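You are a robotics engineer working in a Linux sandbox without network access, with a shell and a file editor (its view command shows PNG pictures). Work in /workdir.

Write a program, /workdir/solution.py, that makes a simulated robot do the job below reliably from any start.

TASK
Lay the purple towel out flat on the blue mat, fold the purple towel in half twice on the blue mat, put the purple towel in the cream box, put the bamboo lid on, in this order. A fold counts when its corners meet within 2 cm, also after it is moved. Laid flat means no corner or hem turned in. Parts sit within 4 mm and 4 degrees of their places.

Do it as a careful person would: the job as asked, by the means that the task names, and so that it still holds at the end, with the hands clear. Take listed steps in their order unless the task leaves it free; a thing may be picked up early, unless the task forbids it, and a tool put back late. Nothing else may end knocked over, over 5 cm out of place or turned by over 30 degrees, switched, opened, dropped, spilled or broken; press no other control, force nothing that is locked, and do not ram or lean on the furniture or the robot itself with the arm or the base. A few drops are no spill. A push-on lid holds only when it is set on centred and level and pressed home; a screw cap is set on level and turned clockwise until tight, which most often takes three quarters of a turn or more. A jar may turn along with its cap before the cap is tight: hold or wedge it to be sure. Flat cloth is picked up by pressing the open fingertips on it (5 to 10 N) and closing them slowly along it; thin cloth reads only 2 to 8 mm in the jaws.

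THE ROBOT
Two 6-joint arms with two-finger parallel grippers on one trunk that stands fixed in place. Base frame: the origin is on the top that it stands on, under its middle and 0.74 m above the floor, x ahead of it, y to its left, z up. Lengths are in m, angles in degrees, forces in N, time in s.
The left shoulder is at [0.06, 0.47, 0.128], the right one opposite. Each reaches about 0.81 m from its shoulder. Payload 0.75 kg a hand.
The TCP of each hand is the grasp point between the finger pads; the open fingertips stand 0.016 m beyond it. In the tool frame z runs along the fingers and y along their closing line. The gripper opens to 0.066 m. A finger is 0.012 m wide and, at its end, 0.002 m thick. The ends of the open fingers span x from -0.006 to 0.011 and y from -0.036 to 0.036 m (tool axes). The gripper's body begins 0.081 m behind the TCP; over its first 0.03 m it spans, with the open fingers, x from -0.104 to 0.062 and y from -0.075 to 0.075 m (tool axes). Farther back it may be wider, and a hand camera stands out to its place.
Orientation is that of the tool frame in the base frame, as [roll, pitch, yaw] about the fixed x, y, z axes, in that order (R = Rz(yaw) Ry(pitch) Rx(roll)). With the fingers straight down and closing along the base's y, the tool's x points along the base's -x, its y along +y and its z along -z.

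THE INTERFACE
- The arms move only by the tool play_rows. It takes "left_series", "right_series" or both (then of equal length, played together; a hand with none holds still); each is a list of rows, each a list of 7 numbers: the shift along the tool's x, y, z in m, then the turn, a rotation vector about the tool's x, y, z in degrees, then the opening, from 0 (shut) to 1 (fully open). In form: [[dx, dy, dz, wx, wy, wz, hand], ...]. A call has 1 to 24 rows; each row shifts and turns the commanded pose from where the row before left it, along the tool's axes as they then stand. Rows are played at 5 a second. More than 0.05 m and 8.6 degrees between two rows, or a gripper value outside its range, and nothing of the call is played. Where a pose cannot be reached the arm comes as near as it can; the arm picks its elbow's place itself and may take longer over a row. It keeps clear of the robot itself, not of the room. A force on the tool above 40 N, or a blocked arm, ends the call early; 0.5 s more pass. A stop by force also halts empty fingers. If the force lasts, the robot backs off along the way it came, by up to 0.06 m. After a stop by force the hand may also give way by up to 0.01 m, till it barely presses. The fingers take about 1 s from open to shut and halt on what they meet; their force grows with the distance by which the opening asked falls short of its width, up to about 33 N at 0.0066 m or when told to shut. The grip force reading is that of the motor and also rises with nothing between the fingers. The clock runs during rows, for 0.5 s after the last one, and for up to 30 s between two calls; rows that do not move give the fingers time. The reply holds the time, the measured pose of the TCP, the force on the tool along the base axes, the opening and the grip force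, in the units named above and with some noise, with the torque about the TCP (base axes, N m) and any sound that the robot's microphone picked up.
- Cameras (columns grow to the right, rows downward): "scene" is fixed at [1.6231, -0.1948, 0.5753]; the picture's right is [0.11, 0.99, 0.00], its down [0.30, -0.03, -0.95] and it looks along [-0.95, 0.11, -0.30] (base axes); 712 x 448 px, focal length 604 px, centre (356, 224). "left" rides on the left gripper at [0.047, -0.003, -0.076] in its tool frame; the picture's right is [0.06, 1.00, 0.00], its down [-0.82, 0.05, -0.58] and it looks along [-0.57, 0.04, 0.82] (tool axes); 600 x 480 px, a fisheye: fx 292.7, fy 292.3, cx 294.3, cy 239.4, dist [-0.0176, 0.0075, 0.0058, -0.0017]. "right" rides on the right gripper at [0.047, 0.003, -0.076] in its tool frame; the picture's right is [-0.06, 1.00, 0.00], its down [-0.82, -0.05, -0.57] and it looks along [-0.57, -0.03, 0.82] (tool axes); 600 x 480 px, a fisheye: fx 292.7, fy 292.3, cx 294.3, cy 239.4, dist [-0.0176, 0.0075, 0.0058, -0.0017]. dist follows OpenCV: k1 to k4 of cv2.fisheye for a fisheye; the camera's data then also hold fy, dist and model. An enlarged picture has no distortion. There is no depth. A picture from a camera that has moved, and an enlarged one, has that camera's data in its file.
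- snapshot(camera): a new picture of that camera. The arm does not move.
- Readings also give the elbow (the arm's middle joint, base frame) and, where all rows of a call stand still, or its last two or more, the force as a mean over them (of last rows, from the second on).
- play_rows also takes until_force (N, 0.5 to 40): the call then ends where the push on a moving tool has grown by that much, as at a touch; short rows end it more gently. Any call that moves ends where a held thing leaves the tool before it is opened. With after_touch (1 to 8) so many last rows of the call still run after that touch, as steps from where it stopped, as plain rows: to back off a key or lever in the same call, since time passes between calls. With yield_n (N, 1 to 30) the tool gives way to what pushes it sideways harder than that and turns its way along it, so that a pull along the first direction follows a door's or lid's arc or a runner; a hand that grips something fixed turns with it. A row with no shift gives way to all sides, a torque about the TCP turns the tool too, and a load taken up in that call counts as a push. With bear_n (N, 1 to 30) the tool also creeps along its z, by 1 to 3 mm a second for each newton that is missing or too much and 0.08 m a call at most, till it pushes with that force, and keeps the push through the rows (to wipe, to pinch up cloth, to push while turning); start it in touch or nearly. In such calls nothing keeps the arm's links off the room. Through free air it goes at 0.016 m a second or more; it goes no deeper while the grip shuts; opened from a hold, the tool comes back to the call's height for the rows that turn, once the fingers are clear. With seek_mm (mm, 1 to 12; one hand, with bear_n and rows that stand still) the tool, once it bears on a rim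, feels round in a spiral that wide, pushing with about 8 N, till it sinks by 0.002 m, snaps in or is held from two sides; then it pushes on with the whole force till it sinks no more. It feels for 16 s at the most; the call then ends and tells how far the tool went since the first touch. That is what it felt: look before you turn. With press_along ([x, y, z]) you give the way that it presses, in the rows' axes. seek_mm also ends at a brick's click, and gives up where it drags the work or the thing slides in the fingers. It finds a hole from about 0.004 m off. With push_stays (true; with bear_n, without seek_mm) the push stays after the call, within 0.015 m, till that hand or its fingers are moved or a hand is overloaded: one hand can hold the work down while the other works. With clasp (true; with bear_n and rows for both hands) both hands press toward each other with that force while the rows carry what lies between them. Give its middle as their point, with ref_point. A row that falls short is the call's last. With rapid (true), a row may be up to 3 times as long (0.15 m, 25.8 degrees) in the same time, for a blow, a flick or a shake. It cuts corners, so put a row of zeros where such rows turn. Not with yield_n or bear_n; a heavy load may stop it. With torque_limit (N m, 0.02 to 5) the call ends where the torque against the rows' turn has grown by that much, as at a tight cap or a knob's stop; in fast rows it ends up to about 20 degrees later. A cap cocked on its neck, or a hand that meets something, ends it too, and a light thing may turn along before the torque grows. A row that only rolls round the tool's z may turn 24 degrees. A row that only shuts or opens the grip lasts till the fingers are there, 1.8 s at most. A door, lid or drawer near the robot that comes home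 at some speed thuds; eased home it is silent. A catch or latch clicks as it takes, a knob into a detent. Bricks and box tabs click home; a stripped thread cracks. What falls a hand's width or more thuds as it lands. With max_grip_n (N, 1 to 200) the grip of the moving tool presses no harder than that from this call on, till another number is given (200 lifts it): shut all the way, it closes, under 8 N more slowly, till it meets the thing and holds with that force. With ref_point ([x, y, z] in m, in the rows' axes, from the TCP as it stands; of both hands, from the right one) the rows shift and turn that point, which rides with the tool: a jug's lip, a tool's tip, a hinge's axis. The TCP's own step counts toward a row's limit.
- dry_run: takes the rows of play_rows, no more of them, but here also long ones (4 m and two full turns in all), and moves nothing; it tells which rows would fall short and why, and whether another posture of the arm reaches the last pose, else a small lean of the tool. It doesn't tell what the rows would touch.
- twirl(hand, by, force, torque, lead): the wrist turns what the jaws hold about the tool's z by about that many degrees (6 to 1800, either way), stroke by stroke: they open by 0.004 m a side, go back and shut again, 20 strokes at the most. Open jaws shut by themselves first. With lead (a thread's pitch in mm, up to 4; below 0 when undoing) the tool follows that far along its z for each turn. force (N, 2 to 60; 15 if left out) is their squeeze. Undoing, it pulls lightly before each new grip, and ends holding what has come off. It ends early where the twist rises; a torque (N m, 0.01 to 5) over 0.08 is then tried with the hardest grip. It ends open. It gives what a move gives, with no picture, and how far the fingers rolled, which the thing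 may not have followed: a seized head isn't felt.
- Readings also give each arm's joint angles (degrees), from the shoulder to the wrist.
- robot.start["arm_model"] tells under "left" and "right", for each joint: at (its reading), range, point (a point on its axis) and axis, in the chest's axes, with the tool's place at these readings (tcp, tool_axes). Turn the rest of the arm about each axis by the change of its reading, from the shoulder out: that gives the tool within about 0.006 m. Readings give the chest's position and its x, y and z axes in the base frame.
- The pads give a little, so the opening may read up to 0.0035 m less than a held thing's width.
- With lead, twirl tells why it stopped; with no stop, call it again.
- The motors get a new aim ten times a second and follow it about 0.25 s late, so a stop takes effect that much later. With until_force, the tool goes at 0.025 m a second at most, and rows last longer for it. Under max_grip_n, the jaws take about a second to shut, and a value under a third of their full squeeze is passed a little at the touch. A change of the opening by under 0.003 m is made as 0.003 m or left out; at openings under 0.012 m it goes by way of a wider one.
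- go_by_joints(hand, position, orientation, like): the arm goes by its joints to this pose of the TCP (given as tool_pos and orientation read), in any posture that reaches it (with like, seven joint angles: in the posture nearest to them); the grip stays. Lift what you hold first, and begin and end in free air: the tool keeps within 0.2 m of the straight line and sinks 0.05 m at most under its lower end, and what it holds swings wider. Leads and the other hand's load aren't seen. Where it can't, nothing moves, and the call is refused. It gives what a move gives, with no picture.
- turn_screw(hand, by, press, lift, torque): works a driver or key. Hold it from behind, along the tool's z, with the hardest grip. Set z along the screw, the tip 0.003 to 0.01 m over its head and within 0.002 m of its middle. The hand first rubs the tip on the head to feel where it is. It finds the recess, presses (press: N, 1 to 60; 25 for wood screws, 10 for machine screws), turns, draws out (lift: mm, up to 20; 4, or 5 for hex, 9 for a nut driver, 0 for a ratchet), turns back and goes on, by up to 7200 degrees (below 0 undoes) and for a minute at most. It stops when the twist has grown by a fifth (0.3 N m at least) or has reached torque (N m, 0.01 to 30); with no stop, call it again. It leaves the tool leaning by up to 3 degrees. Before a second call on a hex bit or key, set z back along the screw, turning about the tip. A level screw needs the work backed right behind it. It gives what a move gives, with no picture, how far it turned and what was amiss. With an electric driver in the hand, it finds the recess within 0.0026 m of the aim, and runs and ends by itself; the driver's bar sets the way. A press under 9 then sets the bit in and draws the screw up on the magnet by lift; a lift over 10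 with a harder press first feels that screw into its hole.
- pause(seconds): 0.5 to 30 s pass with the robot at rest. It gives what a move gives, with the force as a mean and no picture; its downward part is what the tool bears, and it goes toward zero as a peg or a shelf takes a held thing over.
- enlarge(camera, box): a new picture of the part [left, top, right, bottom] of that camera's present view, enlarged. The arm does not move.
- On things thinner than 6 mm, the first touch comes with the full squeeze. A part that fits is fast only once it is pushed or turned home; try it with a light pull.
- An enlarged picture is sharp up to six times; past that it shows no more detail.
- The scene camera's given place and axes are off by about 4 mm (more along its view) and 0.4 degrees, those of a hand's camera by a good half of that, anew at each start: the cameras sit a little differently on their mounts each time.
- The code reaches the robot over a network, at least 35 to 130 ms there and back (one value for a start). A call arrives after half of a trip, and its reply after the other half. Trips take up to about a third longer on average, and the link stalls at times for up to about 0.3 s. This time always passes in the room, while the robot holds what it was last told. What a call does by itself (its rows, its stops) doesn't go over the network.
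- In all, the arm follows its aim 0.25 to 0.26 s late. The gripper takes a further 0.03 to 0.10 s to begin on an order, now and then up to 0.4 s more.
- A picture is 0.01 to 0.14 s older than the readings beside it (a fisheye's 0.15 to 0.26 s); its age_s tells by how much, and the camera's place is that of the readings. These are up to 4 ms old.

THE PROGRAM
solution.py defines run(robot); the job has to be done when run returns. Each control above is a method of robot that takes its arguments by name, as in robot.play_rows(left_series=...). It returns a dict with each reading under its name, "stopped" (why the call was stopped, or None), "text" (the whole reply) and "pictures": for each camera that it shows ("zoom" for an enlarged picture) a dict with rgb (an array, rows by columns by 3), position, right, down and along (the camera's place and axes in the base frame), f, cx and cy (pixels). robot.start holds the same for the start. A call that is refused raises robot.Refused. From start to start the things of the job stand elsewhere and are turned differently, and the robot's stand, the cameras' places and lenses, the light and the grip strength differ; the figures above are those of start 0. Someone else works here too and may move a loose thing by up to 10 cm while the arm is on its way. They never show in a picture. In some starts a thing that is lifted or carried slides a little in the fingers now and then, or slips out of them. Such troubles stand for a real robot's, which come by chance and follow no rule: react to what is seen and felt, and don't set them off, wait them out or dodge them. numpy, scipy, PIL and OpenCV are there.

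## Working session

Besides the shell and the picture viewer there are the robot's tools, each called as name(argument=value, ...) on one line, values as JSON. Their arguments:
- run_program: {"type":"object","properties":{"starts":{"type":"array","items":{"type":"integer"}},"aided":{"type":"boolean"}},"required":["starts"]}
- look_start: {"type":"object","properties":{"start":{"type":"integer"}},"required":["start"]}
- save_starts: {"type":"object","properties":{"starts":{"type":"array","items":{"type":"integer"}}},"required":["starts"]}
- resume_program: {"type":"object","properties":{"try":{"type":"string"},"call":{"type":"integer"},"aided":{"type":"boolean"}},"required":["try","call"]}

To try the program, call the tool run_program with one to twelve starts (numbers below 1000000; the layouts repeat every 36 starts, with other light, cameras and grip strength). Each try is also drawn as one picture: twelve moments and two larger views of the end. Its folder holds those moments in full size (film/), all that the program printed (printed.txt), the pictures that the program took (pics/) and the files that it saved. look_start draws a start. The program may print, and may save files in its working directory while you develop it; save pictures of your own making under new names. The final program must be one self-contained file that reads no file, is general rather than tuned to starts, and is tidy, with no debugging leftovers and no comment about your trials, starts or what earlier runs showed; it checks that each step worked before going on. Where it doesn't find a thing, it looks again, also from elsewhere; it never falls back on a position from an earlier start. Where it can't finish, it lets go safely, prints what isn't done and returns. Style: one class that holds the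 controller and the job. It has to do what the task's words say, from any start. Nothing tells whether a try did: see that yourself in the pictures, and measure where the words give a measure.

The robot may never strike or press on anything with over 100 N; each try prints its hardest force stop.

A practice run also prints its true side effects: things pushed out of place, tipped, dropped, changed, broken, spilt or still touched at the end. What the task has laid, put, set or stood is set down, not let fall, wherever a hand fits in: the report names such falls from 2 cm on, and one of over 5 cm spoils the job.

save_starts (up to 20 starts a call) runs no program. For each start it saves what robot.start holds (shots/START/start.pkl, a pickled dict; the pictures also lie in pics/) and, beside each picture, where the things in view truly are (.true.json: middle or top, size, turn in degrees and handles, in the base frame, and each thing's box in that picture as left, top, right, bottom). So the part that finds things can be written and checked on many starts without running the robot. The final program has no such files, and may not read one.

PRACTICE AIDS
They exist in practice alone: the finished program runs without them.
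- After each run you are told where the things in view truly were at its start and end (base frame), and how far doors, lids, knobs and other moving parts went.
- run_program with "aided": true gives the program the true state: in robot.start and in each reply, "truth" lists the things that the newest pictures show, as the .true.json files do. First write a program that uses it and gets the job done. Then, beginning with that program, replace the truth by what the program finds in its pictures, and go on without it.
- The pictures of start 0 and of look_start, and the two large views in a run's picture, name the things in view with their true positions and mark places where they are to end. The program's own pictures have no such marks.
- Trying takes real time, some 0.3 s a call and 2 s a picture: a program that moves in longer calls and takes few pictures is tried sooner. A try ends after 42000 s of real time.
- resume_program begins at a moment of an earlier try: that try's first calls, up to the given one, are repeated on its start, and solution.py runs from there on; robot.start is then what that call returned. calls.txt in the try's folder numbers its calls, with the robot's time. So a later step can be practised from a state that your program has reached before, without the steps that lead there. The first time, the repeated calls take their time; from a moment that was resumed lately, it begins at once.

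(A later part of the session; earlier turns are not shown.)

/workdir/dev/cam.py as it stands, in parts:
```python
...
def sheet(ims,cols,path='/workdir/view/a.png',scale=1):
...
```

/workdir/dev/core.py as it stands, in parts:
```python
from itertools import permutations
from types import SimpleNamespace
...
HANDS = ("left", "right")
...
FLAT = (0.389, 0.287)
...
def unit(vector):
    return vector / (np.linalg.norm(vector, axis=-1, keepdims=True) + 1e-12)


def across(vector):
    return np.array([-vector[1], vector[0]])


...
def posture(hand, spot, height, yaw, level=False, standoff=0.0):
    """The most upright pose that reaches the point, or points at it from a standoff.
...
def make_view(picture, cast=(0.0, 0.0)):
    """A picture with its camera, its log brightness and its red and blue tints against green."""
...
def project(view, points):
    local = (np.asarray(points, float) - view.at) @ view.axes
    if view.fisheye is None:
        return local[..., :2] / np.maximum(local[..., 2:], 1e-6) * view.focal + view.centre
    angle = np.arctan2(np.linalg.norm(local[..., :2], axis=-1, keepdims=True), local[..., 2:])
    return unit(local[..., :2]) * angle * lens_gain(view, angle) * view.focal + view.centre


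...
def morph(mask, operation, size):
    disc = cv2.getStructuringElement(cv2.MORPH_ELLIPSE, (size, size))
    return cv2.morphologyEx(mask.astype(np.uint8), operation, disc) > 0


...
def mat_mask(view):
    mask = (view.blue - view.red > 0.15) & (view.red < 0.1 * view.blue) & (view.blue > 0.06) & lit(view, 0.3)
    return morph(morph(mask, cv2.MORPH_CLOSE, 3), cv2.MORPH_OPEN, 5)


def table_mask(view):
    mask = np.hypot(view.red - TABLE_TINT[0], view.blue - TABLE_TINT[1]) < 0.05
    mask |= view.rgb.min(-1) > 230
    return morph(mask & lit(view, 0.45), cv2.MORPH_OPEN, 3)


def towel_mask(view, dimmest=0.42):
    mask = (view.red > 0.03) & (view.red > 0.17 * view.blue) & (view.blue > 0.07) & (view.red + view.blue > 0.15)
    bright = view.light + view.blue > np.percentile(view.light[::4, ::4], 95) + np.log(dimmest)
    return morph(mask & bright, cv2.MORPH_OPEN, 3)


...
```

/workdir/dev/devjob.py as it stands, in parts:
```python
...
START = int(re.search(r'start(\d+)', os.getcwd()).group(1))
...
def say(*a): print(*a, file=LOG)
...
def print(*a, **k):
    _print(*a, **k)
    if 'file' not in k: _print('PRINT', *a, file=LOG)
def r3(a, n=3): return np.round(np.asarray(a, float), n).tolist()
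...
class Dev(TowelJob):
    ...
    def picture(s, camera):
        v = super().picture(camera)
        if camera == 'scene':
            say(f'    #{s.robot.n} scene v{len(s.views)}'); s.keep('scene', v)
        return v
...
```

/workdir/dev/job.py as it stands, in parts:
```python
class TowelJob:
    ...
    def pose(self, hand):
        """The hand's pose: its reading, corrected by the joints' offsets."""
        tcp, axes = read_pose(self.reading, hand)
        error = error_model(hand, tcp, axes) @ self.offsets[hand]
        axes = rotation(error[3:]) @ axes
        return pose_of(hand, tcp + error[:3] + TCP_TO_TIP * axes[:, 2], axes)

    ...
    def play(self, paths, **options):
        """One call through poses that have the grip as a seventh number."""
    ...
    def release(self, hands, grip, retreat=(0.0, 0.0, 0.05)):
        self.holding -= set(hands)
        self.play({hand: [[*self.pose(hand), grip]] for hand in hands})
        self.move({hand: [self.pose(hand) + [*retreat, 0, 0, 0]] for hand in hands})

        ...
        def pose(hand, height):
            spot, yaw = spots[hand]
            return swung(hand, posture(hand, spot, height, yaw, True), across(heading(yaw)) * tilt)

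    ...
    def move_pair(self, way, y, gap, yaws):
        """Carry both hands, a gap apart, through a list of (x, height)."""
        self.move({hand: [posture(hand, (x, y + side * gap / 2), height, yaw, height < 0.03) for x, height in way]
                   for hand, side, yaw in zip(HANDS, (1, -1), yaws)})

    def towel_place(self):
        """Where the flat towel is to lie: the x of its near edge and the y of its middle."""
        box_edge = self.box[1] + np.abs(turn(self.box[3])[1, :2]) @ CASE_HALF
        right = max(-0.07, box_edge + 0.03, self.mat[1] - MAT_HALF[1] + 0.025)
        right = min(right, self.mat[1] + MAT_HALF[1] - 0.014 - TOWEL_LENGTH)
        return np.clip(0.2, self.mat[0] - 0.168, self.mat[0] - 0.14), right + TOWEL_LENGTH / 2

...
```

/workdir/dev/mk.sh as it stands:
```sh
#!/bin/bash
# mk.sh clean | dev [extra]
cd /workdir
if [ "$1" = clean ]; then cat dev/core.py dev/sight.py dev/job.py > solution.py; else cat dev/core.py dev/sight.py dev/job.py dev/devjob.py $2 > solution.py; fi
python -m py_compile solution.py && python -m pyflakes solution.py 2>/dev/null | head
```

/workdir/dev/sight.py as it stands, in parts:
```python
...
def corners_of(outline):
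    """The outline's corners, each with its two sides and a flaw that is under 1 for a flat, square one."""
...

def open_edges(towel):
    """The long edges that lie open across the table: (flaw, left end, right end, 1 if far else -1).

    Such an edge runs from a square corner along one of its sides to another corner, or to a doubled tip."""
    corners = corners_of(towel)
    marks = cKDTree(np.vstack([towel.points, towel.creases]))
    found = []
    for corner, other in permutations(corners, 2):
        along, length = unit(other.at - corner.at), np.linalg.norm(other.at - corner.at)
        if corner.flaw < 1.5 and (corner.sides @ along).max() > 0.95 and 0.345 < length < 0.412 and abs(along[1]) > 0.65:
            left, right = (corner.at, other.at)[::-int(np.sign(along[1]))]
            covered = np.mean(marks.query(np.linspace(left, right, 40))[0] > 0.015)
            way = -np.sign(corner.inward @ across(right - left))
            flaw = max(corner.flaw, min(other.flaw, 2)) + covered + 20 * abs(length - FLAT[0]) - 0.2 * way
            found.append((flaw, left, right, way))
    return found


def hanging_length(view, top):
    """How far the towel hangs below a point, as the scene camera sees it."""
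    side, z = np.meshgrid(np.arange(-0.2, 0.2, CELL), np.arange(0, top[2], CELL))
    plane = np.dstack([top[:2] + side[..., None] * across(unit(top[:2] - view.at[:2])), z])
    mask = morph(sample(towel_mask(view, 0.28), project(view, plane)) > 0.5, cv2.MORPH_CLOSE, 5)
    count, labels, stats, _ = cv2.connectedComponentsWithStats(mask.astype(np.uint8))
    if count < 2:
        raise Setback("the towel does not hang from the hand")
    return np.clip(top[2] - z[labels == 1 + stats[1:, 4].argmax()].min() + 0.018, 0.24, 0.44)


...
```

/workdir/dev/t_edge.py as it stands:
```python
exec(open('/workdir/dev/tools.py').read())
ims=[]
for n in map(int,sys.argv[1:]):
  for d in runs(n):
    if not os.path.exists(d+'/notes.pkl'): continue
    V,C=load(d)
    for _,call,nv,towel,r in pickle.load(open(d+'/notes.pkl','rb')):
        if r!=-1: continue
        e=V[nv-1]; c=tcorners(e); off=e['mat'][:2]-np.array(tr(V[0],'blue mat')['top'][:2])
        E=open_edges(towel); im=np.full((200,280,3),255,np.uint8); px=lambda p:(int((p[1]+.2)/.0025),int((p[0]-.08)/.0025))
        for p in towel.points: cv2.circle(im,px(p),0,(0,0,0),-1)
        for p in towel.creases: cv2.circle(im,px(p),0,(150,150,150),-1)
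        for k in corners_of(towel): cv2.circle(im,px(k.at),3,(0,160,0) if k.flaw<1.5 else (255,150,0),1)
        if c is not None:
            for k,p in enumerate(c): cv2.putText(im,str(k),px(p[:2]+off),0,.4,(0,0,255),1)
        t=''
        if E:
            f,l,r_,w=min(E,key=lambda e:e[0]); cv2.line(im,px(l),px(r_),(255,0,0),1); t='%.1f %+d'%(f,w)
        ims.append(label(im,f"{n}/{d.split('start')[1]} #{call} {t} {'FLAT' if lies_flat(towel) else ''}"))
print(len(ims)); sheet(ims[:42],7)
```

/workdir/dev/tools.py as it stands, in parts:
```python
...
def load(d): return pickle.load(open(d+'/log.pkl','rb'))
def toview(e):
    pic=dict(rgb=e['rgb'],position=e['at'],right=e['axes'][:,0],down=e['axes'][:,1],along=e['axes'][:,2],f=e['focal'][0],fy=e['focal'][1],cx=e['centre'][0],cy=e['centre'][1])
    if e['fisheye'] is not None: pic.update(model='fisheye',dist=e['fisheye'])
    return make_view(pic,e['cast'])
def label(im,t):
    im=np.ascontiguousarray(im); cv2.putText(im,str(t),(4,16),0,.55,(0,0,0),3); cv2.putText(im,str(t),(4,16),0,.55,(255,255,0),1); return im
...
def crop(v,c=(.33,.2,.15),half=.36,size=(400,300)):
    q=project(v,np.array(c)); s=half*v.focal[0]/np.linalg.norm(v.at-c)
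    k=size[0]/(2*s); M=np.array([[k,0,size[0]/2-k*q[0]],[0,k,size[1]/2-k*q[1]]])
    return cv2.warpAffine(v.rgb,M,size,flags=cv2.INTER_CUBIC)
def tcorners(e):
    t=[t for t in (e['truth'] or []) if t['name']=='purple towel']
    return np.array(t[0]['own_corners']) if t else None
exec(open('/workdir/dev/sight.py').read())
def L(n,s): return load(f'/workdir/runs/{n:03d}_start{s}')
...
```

View /workdir/view/a.png

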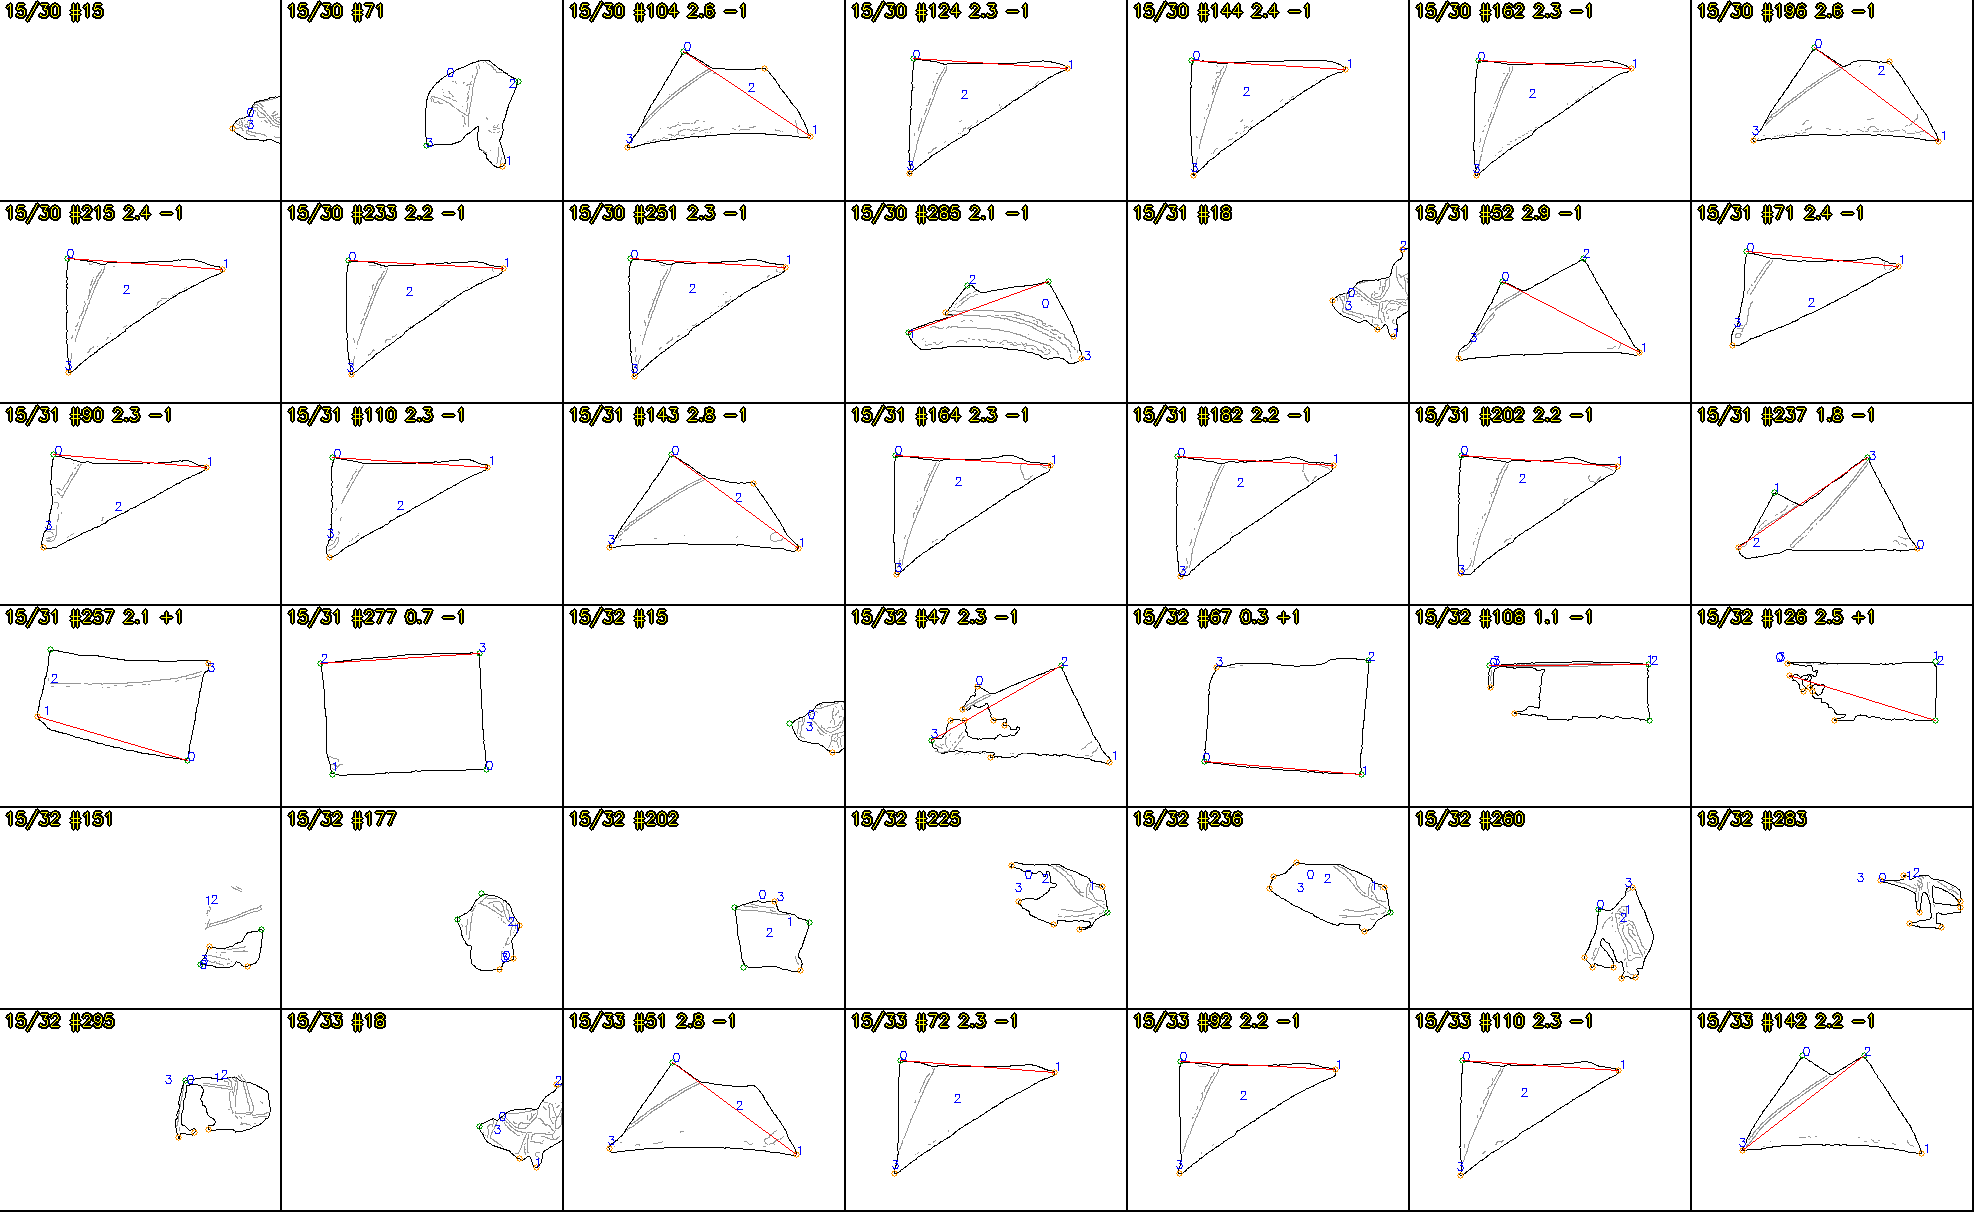

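```bash
cd /workdir; grep -m1 -B8 "does not get" runs/015_start32/log.txt | cut -c1-330; grep -m1 -B22 "slipped" runs/015_start30/log.txt | cut -c1-210; python - <<'EOF'
exec(open('/workdir/dev/tools.py').read())
V,C=L(15,32)
idx=[i for i,e in enumerate(V) if e['step']=='survey' and e['name']!='scene' and 100<e['call']<155][:4]
ims=[]
for i in idx:
    v=toview(V[i]); print(i,V[i]['name'],V[i]['cast']); m=towel_mask(v); im=v.rgb.copy(); 
    cs=cv2.findContours(m.astype(np.uint8),cv2.RETR_LIST,cv2.CHAIN_APPROX_NONE)[0]; cv2.drawContours(im,cs,-1,(255,0,0),1)
    ims.append(label(im,f'{i} {V[i]["name"]}'))
    c=tcorners(V[i]); q=project(v,np.array([c[:,0].mean()+.06,c[:,1].mean()-.1,.01])).astype(int); print(v.rgb[q[1],q[0]],v.red[q[1],q[0]],v.blue[q[1],q[0]])
sheet(ims,2)
EOF
```

```text
    #134 t203.6 w7 n1 |l [0.2729, 0.0337, 0.0387] [176.7, -1.9, -156.3] F[0.7, 0.7, -4.3] o0.0081 g29.9 
    #135 t208.0 w42 n22 |l [0.3015, 0.147, 0.5097] [-152.2, -27.9, -102.1] F[-1.7, 2.0, -3.4] o0.0078 g29.4  left hand out of reach, approached as far as the arm can: row 19 (row 19: the arm is stretched; short by 0.023 m and 3.0 degrees)
    #136 t209.5 w13 n4 |l [0.2995, 0.0271, 0.4986] [-146.4, -41.1, -107.1] F[-2.0, 1.6, -1.6] o0.0078 g29.2 
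    #138 scene v37
    #139 t211.7 w10 n15 |l [0.2985, 0.0315, 0.4611] [-154.6, -34.4, -102.1] F[1.1, -3.2, 1.5] o0.0078 g29.4  left hand out of reach, approached as far as the arm can: row 2 (row 2: the arm is stretched; short by 0.017 m and 5.0 degrees)
    #140 t212.7 w9 n14 |l [0.3007, 0.038, 0.4403] [-158.9, -29.8, -100.0] F[-2.0, 1.3, -1.1] o0.0078 g28.9  left hand out of reach, approached as far as the arm can: row 2 (row 2: the arm is stretched; short by 0.027 m and 8.0 degrees)
    #141 t213.7 w8 n13 |l [0.3004, 0.0422, 0.4129] [-163.7, -24.1, -97.8] F[-2.4, 2.7, -2.0] o0.0078 g29.4  left hand out of reach, approached as far as the arm can: row 2 (row 2: the arm is stretched; short by 0.027 m and 8.0 degrees)
    #142 t214.5 w6 n12 |l [0.3022, 0.044, 0.4005] [-165.6, -21.8, -97.0] F[0.7, -1.8, 1.9] o0.0078 g29.7  left hand out of reach, approached as far as the arm can: row 1 (row 1: the arm is stretched; short by 0.017 m and 5.0 degrees)
SETBACK in hang_by_tip: a hand does not get to its place
    #36 t57.0 w25 n5 |r [0.3598, 0.1464, 0.0236] [-160.2, 25.1, -71.6] F[-7.1, -13.4, 6.9] o0.0 g25.7 
    #37 t58.0 w8 n2 |r [0.3551, 0.1361, 0.0325] [-161.7, 23.8, -72.1] F[7.8, 16.0, -2.5] o0.0 g26.3 
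    #38 t61.0 w14 n12 |r [0.2791, -0.0, 0.1847] [177.2, 0.0, -99.8] F[1.0, 0.9, -4.1] o0.0655 g0.1 
    #40 look right v11 True [-1.1  9.3 -2.7] [-1.2 -2.5 -0.6] th [0.7, 0.4, -0.1, -2.8, -0.3, 0.8] [-5.0, 9.0, 1.0] pose [ 0.278  0.009  0.166 79.571 -0.301 -0.728] cpu 0.1
    #41 t65.7 w16 n13 |r [0.3657, 0.1496, 0.0932] [-149.7, 27.1, -61.2] F[-7.9, -13.5, 0.0] o0.0655 g0.1 
    #43 look right v12 True [-5.6 10.7 -3. ] [-1.  -1.9  0.3] th [0.7, 0.4, -0.2, -2.7, -0.2, 0.8] [-5.0, 9.0, 1.0] pose [  0.365   0.169   0.078 112.459  17.115  35.748] cpu 0.1
    #44 t68.2 w5 n2 |r [0.3743, 0.1518, 0.0398] [-150.5, 26.4, -62.2] F[-4.8, -10.2, 3.3] o0.0655 g0.0 
    #45 t69.1 w4 n1 |r [0.3755, 0.1534, 0.0393] [-150.7, 26.7, -62.5] F[-6.3, -10.4, 5.9] o0.0652 g0.0 
    #46 t69.9 w4 n1 |r [0.3758, 0.1537, 0.0391] [-150.7, 27.0, -62.3] F[1.3, 3.6, 8.5] o0.0652 g0.0 
    #47 t70.7 w4 n1 |r [0.3772, 0.1552, 0.039] [-149.6, 27.4, -61.8] F[1.0, 3.8, 16.5] o0.0648 g0.1 
    #48 t77.1 w31 n5 |r [0.3722, 0.1495, 0.0233] [-150.9, 25.7, -61.9] F[-6.5, -6.8, 8.2] o0.0 g17.5 
    #49 t78.0 w5 n1 |r [0.3755, 0.1395, 0.0266] [-154.1, 23.9, -63.7] F[-2.3, -3.0, -3.2] o0.0 g18.0 
    #50 t81.2 w15 n13 |r [0.2807, 0.0076, 0.1875] [177.5, 1.5, -100.1] F[7.2, 15.1, 3.0] o0.0659 g0.0 
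    #52 look right v13 True [-1.1  9.4 -2.8] [-1.2 -2.4 -0.7] th [0.7, 0.4, -0.2, -2.8, -0.2, 0.8] [-5.0, 9.0, 1.0] pose [ 0.28   0.017  0.169 79.265  0.225  0.712] cpu 0.2
    #53 t86.1 w20 n14 |r [0.3792, 0.1589, 0.091] [-142.2, 27.0, -55.0] F[-3.0, -6.2, 0.4] o0.0659 g0.1 
    #55 look right v14 True [-6.5 11.2 -3. ] [-1.  -1.9  0.5] th [0.7, 0.4, -0.2, -2.7, -0.2, 0.8] [-5.0, 9.0, 0.0] pose [  0.378   0.18    0.076 116.989  19.879  40.422] cpu 0.1
    #56 t88.5 w7 n2 |r [0.386, 0.1634, 0.0411] [-144.8, 25.8, -56.4] F[-8.1, -12.5, 5.9] o0.0659 g0.1 
    #57 t89.3 w6 n1 |r [0.3877, 0.1652, 0.041] [-144.2, 26.3, -56.3] F[-5.7, -7.8, 8.9] o0.0655 g0.1 
    #58 t90.1 w6 n1 |r [0.3875, 0.1655, 0.0407] [-144.1, 26.2, -55.7] F[3.0, 9.6, 11.2] o0.0652 g0.0 
    #59 t91.0 w6 n1 |r [0.3877, 0.1651, 0.0405] [-143.5, 26.6, -55.8] F[0.2, 6.0, 19.5] o0.0652 g0.0 
    #60 t93.4 w15 n5 |r [0.3797, 0.1527, 0.0226] [-145.8, 25.0, -56.5] F[0.3, 5.6, 8.5] o0.0 g25.7 
    #61 t94.2 w4 n1 |r [0.3998, 0.1472, 0.0378] [-145.6, 24.6, -57.9] F[-7.6, -13.8, 1.3] o0.0 g25.9 
SETBACK in take_tail: the load slipped out of the fingers
29 left [-0.0025 -0.0025]
[254 238 255] 0.06842226 0.07008308
30 right [-0.0075 -0.0025]
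[178 158 196] 0.12839776 0.22574228
34 left [-0.0025 -0.0025]
[252 234 254] 0.07532209 0.077056825
35 right [-0.0075 -0.0025]
[162 142 180] 0.13315326 0.22898382
```

View /workdir/view/a.png

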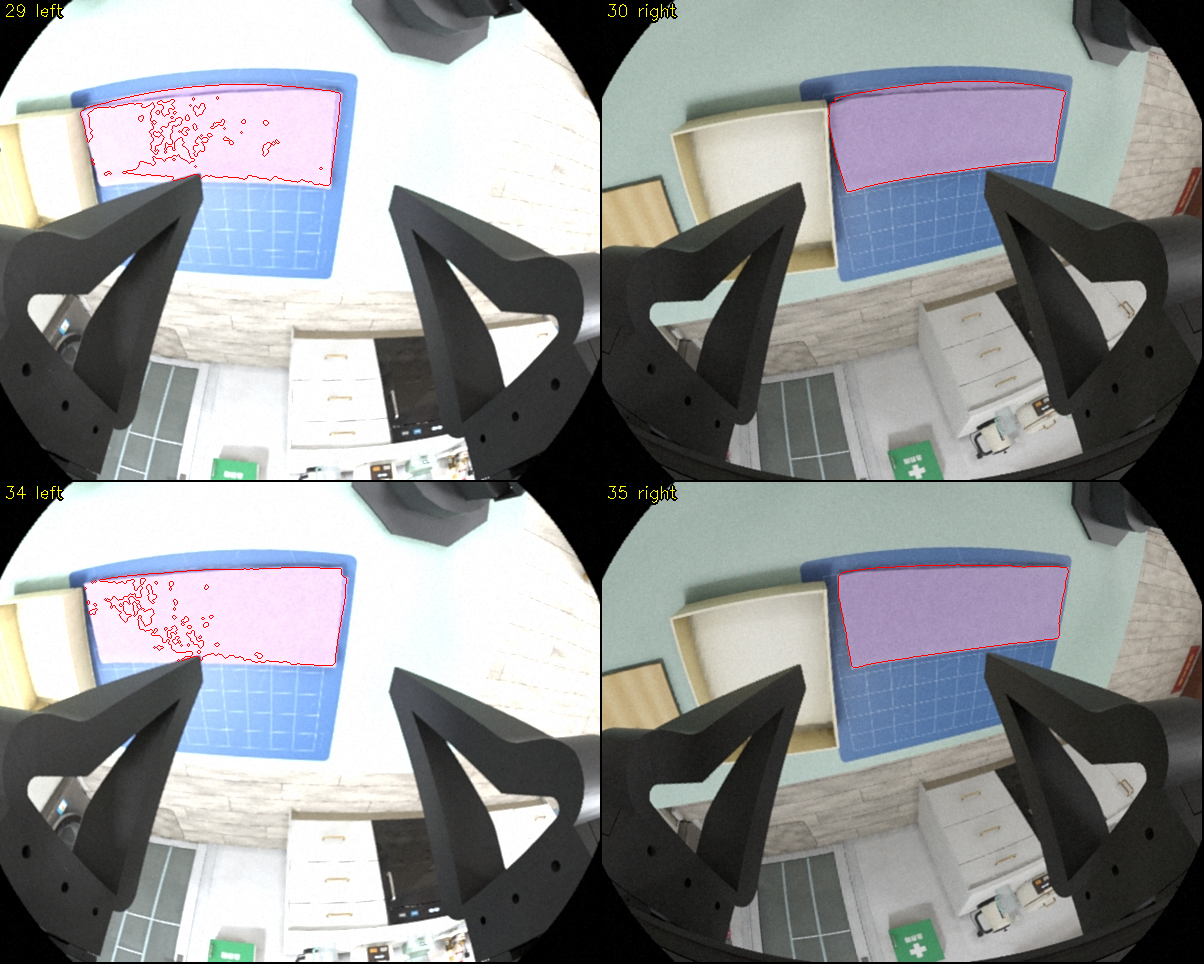

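```bash
cd /workdir; cat > dev/t_v.py <<'EOF'
exec(open('/workdir/dev/tools.py').read())
import json
rows=[]
for d in sorted(glob.glob('/workdir/shots/*/start.pkl'),key=lambda s:int(s.split('/')[-2])):
    st=pickle.load(open(d,'rb')); s=int(d.split('/')[-2]); r=[s]
    for cam in ('left','right','scene'):
        v=make_view(st['pictures'][cam]); 
        X,Y=np.meshgrid(np.arange(.08,.14,.005),np.arange(-.3,.3,.01)); P=np.stack([X,Y+(0.1 if cam=='left' else -0.7 if cam=='right' else 0),0*X],-1)
        m=mat_mask(v); t=towel_mask(v)
        r.append((int(np.percentile(v.rgb[...,1],90)), np.median(v.rgb[m],0).astype(int).tolist() if m.sum()>300 else None))
    rows.append(r)
for r in sorted(rows,key=lambda r:-(r[1][1] or [0,0,0])[1])[:8]: print(r)
print(sorted((r[1][1] or [0,0,0])[1] for r in rows))
print(sorted(r[2][0] for r in rows))
EOF
python dev/t_v.py
cat > dev/x_diag.py <<'EOF'

def experiment(j):
    f = {33: '015_start33/states/41_lay_by_diagonal.pkl', 31: '015_start31/states/42_lay_by_diagonal.pkl'}[START]
    st, a = pickle.load(open('/workdir/runs/' + f, 'rb')); vars(j).update(st)
    y, yaws = j.towel_place()[1] + 0.035, (a[0], 90)
    def rapid(way, gap):
        j.play({hand: [[*posture(hand, (x, y + side * gap / 2), h, yaw), 0] for x, h in way] for hand, side, yaw in zip(HANDS, (1, -1), yaws)}, rapid=True)
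    def report(name):
        r = j.robot.pause(seconds=0.5); j.reading = r; j.picture('scene')
        c = np.array(j.robot.known['purple towel']['own_corners']); x = (j.pose('left')[0] + j.pose('right')[0]) / 2
        say('RESULT', name, 'hands', r3(x), 'corners', r3(c), 'out', r3(np.sort(x - c[:, 0])[2:]))
    j.move_pair([(0.28, 0.27)], y, 0.36, yaws)
    for name in ['stop', 'rapid1', 'rapid2', 'lowslow', 'stop', 'rapid1', 'rapid2']:
        g = 0.405
        if name == 'stop':
            j.move_pair([(0.14, 0.31)], y, g, yaws); j.reading = j.robot.pause(seconds=1.0)
            j.move_pair([(0.2, 0.215), (0.28, 0.16), (0.36, 0.09), (0.41, 0.02)], y, g, yaws)
        if name == 'lowslow':
            j.move_pair([(0.16, 0.31), (0.14, 0.27)], y, g, yaws); j.reading = j.robot.pause(seconds=1.0)
            j.move_pair([(0.2, 0.215), (0.28, 0.16), (0.36, 0.09), (0.41, 0.02)], y, g, yaws)
        if name == 'rapid1':
            j.move_pair([(0.16, 0.31), (0.14, 0.28)], y, g, yaws); j.reading = j.robot.pause(seconds=1.0)
            rapid([(0.22, 0.235), (0.3, 0.17), (0.37, 0.11), (0.41, 0.07), (0.42, 0.04), (0.425, 0.025)], g)
        if name == 'rapid2':
            j.move_pair([(0.16, 0.31), (0.14, 0.28)], y, g, yaws); j.reading = j.robot.pause(seconds=1.0)
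            rapid([(0.26, 0.22), (0.36, 0.13), (0.41, 0.075), (0.42, 0.04), (0.425, 0.025)], g)
        report(name)
        j.move_pair([(0.33, 0.2), (0.25, 0.31)], y, g, yaws)
EOF
dev/mk.sh dev dev/x_diag.py
```

```text
[32, (255, [164, 207, 254]), (180, [59, 106, 115]), (223, [112, 141, 190])]
[8, (232, [138, 176, 234]), (207, [66, 118, 128]), (211, [103, 133, 185])]
[7, (234, [143, 167, 209]), (226, [115, 154, 205]), (216, [113, 140, 179])]
[34, (210, [141, 167, 220]), (206, [111, 139, 189]), (193, [91, 120, 167])]
[29, (211, [135, 164, 211]), (235, [102, 147, 168]), (218, [107, 143, 199])]
[24, (228, [140, 160, 198]), (216, [124, 143, 180]), (221, [119, 142, 183])]
[22, (205, [133, 159, 205]), (197, [119, 139, 175]), (214, [107, 139, 181])]
[21, (208, [135, 157, 193]), (208, None), (227, [120, 152, 195])]
[118, 123, 127, 128, 128, 129, 129, 130, 130, 130, 135, 136, 138, 139, 140, 141, 141, 142, 142, 142, 143, 143, 145, 146, 146, 147, 148, 148, 148, 149, 153, 156, 157, 159, 160, 164, 167, 167, 176, 207]
[174, 180, 183, 183, 184, 191, 193, 194, 197, 197, 198, 199, 200, 201, 202, 203, 205, 206, 206, 206, 206, 207, 208, 209, 211, 211, 214, 216, 216, 217, 218, 220, 222, 223, 224, 226, 235, 236, 245, 246]
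```

resume_program(try="015_start33", call=41, aided=true)

```text
start 33: the program ran to its end; ended at 128 s after 50 calls; force stops 0; side effects: tw towel is still touched; picture: runs/016_start33/film.png
truly, at the start (base frame, m): purple towel middle [0.358, 0.42, 0.024], its own corners [[0.348, 0.339, 0.003], [0.463, 0.429, 0.009], [0.256, 0.478, 0.003], [0.38, 0.326, 0.042]], 23% lying open; blue mat top [0.335, 0.105, 0.0], turned 90.0 degrees; cream box top [0.287, -0.227, 0.005], turned 76.0 degrees; cream box middle [0.287, -0.227, 0.028], turned 76.0 degrees; bamboo lid middle [0.305, -0.472, 0.017], turned 90.0 degrees
truly, at the end (base frame, m): purple towel middle [0.242, 0.155, 0.219], its own corners [[0.158, 0.082, 0.097], [0.251, 0.377, 0.314], [0.142, 0.254, 0.115], [0.242, -0.066, 0.301]], 36% lying open; blue mat top [0.335, 0.105, 0.0], turned 90.0 degrees; cream box top [0.287, -0.227, 0.005], turned 76.0 degrees; cream box middle [0.287, -0.227, 0.028], turned 76.0 degrees; bamboo lid middle [0.305, -0.472, 0.017], turned 90.0 degrees
```

```bash
cd /workdir; ls runs | tail -2; grep -E "RESULT|Error|REFUSED|reach" runs/016*/log.txt | cut -c1-260
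```

```text
015_start33
016_start33
RESULT stop hands 0.406 corners [[0.185, 0.067, 0.006], [0.395, 0.383, 0.034], [0.301, 0.228, 0.003], [0.392, -0.074, 0.037]] out [0.105, 0.221]
RESULT rapid1 hands 0.418 corners [[0.236, 0.079, 0.005], [0.412, 0.379, 0.041], [0.226, 0.249, 0.007], [0.4, -0.074, 0.042]] out [0.182, 0.192]
RESULT rapid2 hands 0.419 corners [[0.259, 0.066, 0.005], [0.408, 0.378, 0.041], [0.244, 0.234, 0.007], [0.404, -0.077, 0.045]] out [0.16, 0.175]
RESULT lowslow hands 0.404 corners [[0.184, 0.07, 0.005], [0.397, 0.379, 0.035], [0.181, 0.238, 0.006], [0.387, -0.075, 0.036]] out [0.22, 0.223]
RESULT stop hands 0.405 corners [[0.184, 0.068, 0.006], [0.396, 0.381, 0.035], [0.182, 0.238, 0.006], [0.389, -0.075, 0.036]] out [0.221, 0.223]
RESULT rapid1 hands 0.425 corners [[0.253, 0.068, 0.005], [0.417, 0.378, 0.046], [0.244, 0.237, 0.007], [0.408, -0.074, 0.049]] out [0.172, 0.181]
RESULT rapid2 hands 0.42 corners [[0.259, 0.075, 0.005], [0.411, 0.382, 0.04], [0.249, 0.242, 0.006], [0.405, -0.076, 0.048]] out [0.161, 0.171]
```

```bash
cd /workdir; python - <<'EOF'
exec(open('/workdir/dev/tools.py').read())
V,C=L(16,33)
sheet([label(crop(toview(e),(.3,.15,.03),.3,(500,200)),i) for i,e in enumerate(V)],3)
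for c in C[:8]:
    t=[t for t in c[2].get('truth') or [] if t['name']=='purple towel']
    if t: print(c[0],c[2]['t'],t[0]['own_corners'])
EOF
```

```text
play_rows 59.0 [[0.186, 0.088, 0.053], [0.272, 0.359, 0.281], [0.272, 0.258, 0.05], [0.265, -0.041, 0.27]]
play_rows 60.4 [[0.065, 0.077, 0.107], [0.131, 0.377, 0.326], [0.14, 0.242, 0.107], [0.128, -0.071, 0.319]]
pause 62.0 [[0.065, 0.078, 0.109], [0.131, 0.378, 0.326], [0.138, 0.243, 0.106], [0.128, -0.072, 0.32]]
play_rows 64.9 [[0.185, 0.067, 0.008], [0.393, 0.383, 0.034], [0.301, 0.228, 0.003], [0.391, -0.075, 0.038]]
pause 66.0 [[0.185, 0.067, 0.006], [0.394, 0.383, 0.034], [0.301, 0.228, 0.003], [0.391, -0.074, 0.037]]
pause 67.0 [[0.185, 0.067, 0.006], [0.395, 0.383, 0.034], [0.301, 0.228, 0.003], [0.391, -0.074, 0.037]]Traceback (most recent call last):
  File "<stdin>", line 6, in <module>
KeyError: 't'
```

View /workdir/view/a.png

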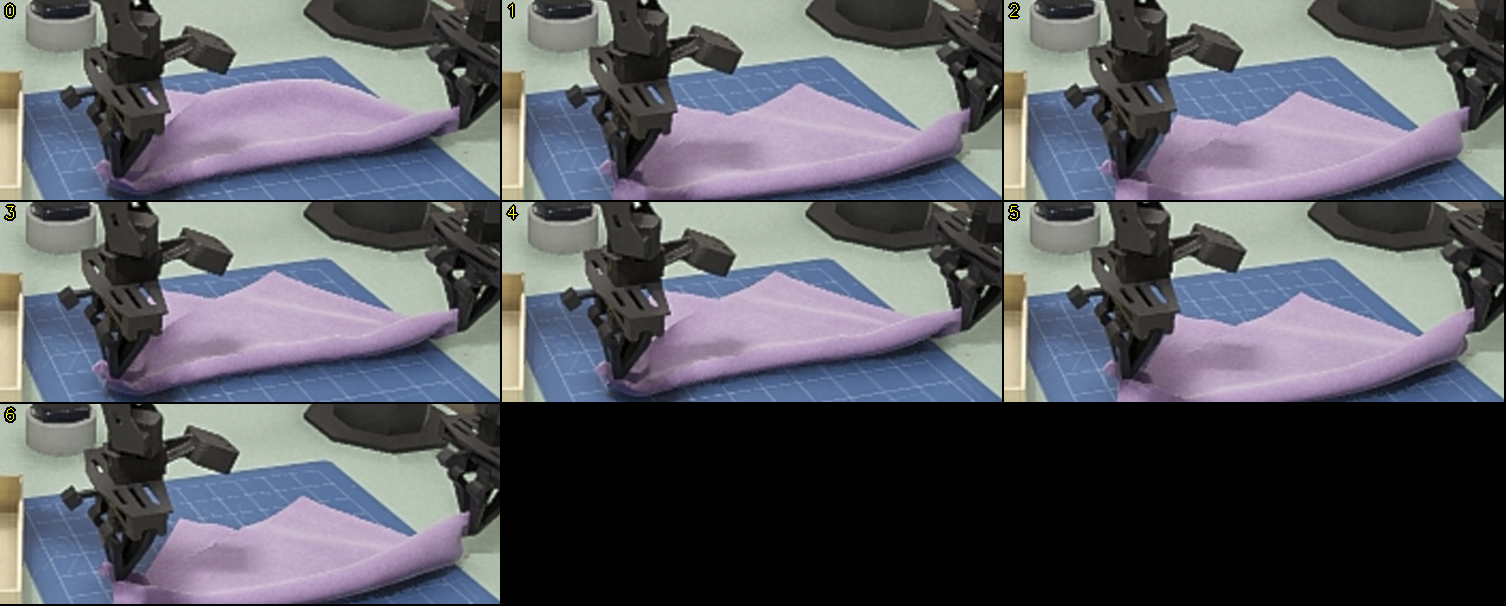

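```bash
cd /workdir; python - <<'EOF'
p='dev/x_diag.py'; s=open(p).read()
i=s.index("    for name in")
s=s[:i]+'''    k = int(open('/workdir/dev/k.txt').read()); open('/workdir/dev/k.txt', 'w').write(str(k + 1))
    g = 0.405
    j.move_pair([(0.18, 0.3), (0.14, 0.275)], y, g, yaws)
    if k % 2: j.reading = j.robot.pause(seconds=1.0)
    rapid([(0.22, 0.235), (0.29, 0.175), (0.34, 0.125), (0.38, 0.08), (0.405, 0.05), (0.42, 0.025)], g)
    report(k)
    j.release(HANDS, 0.6, (0, 0, 0.07)); report(k)
'''
open(p,'w').write(s)
EOF
echo 0 > dev/k.txt; dev/mk.sh dev dev/x_diag.py
```

```text
(no output)
```

resume_program(try="015_start33", call=41, aided=true)

```text
start 33: the program ran to its end; ended at 70 s after 11 calls; force stops 0; side effects: none; picture: runs/017_start33/film.png
truly, at the start (base frame, m): purple towel middle [0.358, 0.42, 0.024], its own corners [[0.348, 0.339, 0.003], [0.463, 0.429, 0.009], [0.256, 0.478, 0.003], [0.38, 0.326, 0.042]], 23% lying open; blue mat top [0.335, 0.105, 0.0], turned 90.0 degrees; cream box top [0.287, -0.227, 0.005], turned 76.0 degrees; cream box middle [0.287, -0.227, 0.028], turned 76.0 degrees; bamboo lid middle [0.305, -0.472, 0.017], turned 90.0 degrees
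truly, at the end (base frame, m): purple towel middle [0.363, 0.149, 0.011], its own corners [[0.24, 0.074, 0.005], [0.421, 0.387, 0.003], [0.253, 0.244, 0.006], [0.392, -0.095, 0.004]], 49% lying open; blue mat top [0.335, 0.105, 0.0], turned 90.0 degrees; cream box top [0.287, -0.227, 0.005], turned 76.0 degrees; cream box middle [0.287, -0.227, 0.028], turned 76.0 degrees; bamboo lid middle [0.305, -0.472, 0.017], turned 90.0 degrees
```

resume_program(try="015_start33", call=41, aided=true)

```text
start 33: the program ran to its end; ended at 71 s after 12 calls; force stops 0; side effects: none; picture: runs/018_start33/film.png
truly, at the start (base frame, m): purple towel middle [0.358, 0.42, 0.024], its own corners [[0.348, 0.339, 0.003], [0.463, 0.429, 0.009], [0.256, 0.478, 0.003], [0.38, 0.326, 0.042]], 23% lying open; blue mat top [0.335, 0.105, 0.0], turned 90.0 degrees; cream box top [0.287, -0.227, 0.005], turned 76.0 degrees; cream box middle [0.287, -0.227, 0.028], turned 76.0 degrees; bamboo lid middle [0.305, -0.472, 0.017], turned 90.0 degrees
truly, at the end (base frame, m): purple towel middle [0.363, 0.15, 0.011], its own corners [[0.242, 0.074, 0.005], [0.421, 0.388, 0.003], [0.255, 0.245, 0.006], [0.392, -0.096, 0.004]], 49% lying open; blue mat top [0.335, 0.105, 0.0], turned 90.0 degrees; cream box top [0.287, -0.227, 0.005], turned 76.0 degrees; cream box middle [0.287, -0.227, 0.028], turned 76.0 degrees; bamboo lid middle [0.305, -0.472, 0.017], turned 90.0 degrees
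```

```bash
cd /workdir; grep -E "RESULT|Error|REFUSED|reach" runs/01[78]*/log.txt | cut -c1-260
```

```text
runs/017_start33/log.txt:RESULT 0 hands 0.413 corners [[0.24, 0.074, 0.005], [0.402, 0.378, 0.039], [0.253, 0.244, 0.006], [0.399, -0.079, 0.04]] out [0.16, 0.173]
runs/017_start33/log.txt:RESULT 0 hands 0.415 corners [[0.24, 0.074, 0.005], [0.421, 0.387, 0.003], [0.253, 0.244, 0.006], [0.392, -0.095, 0.004]] out [0.162, 0.175]
runs/018_start33/log.txt:RESULT 1 hands 0.413 corners [[0.242, 0.074, 0.005], [0.402, 0.379, 0.039], [0.255, 0.245, 0.006], [0.399, -0.079, 0.04]] out [0.158, 0.171]
runs/018_start33/log.txt:RESULT 1 hands 0.414 corners [[0.242, 0.074, 0.005], [0.421, 0.388, 0.003], [0.255, 0.245, 0.006], [0.392, -0.096, 0.004]] out [0.159, 0.172]
```

```bash
cd /workdir; cat > dev/ed.py <<'EOF'
class Ed:
    def __init__(s,p): s.p='/workdir/dev/'+p; s.s=open(s.p).read()
    def rep(s,a,b):
        assert a in s.s, a
        s.s=s.s.replace(a,b); s.w()
    def between(s,a,b,new):
        i=s.s.index(a); j=s.s.index(b,i); s.s=s.s[:i]+new+s.s[j:]; s.w()
    def w(s): open(s.p,'w').write(s.s)
EOF
python - <<'EOF'
import sys; sys.path.insert(0,'/workdir/dev')
from ed import Ed
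e=Ed('sight.py')
e.between('def open_edges(','def hanging_length(','''def open_edges(towel):
    """The long edges that lie uncovered across the table: (flaw, left end, right end, 1 if far else -1).

    Such an edge leaves a square corner along one of its sides, or it shows as a hem that lies on the cloth."""
    outline, creases = cKDTree(towel.points), cKDTree(towel.creases)
    found = []
    for right, left in combinations(sorted(corners_of(towel), key=lambda corner: corner.at[1]), 2):
        along, length = unit(right.at - left.at), np.linalg.norm(right.at - left.at)
        line = np.linspace(left.at, right.at, 40)
        by_outline, by_hem = outline.query(line)[0], creases.query(line)[0]
        covered = np.mean(np.minimum(by_outline, by_hem) > 0.028)
        flaws = [min(end.flaw, 2) if (end.sides @ way).max() > 0.93 else 2 for end, way in ((left, along), (right, -along))]
        shown = min(flaws) < 1.5 or np.mean((by_hem < 0.02) & (by_outline > 0.02)) > 0.25
        if shown and covered < 0.3 and 0.335 < length < 0.425 and along[1] < -0.65:
            way = np.sign((line.mean(0) - towel.points.mean(0)) @ across(along))
            found.append((sum(flaws) + 4 * covered + 10 * abs(length - FLAT[0]) - 0.3 * way, left.at, right.at, way))
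    return found


''')
e=Ed('core.py')
e.rep('import permutations','import combinations')
e.rep('''    return morph(mask & bright, cv2.MORPH_OPEN, 3)''','''    glaring = (view.rgb[..., ::2].min(-1) > 244) & (np.minimum(view.red, view.blue) > 0.025)
    return morph(mask & bright | glaring, cv2.MORPH_OPEN, 3)''')
e.rep('''    mask |= view.rgb.min(-1) > 230
''','''    mask |= (view.rgb.min(-1) > 230) & ~towel_mask(view)
''')
EOF
sed -i 's/sheet(ims\[:42\],7)/ims=[i for i in ims if i is not None]; sheet(ims[:56],8)/; s/        ims.append(label(im/        if .045<towel.area<.105: ims.append(label(im/; s/np.full((200,280,3)/np.full((170,250,3)/; s/\/.0025/\/.0028/g' dev/t_edge.py; python dev/t_edge.py 14 15
```

```text
40
```

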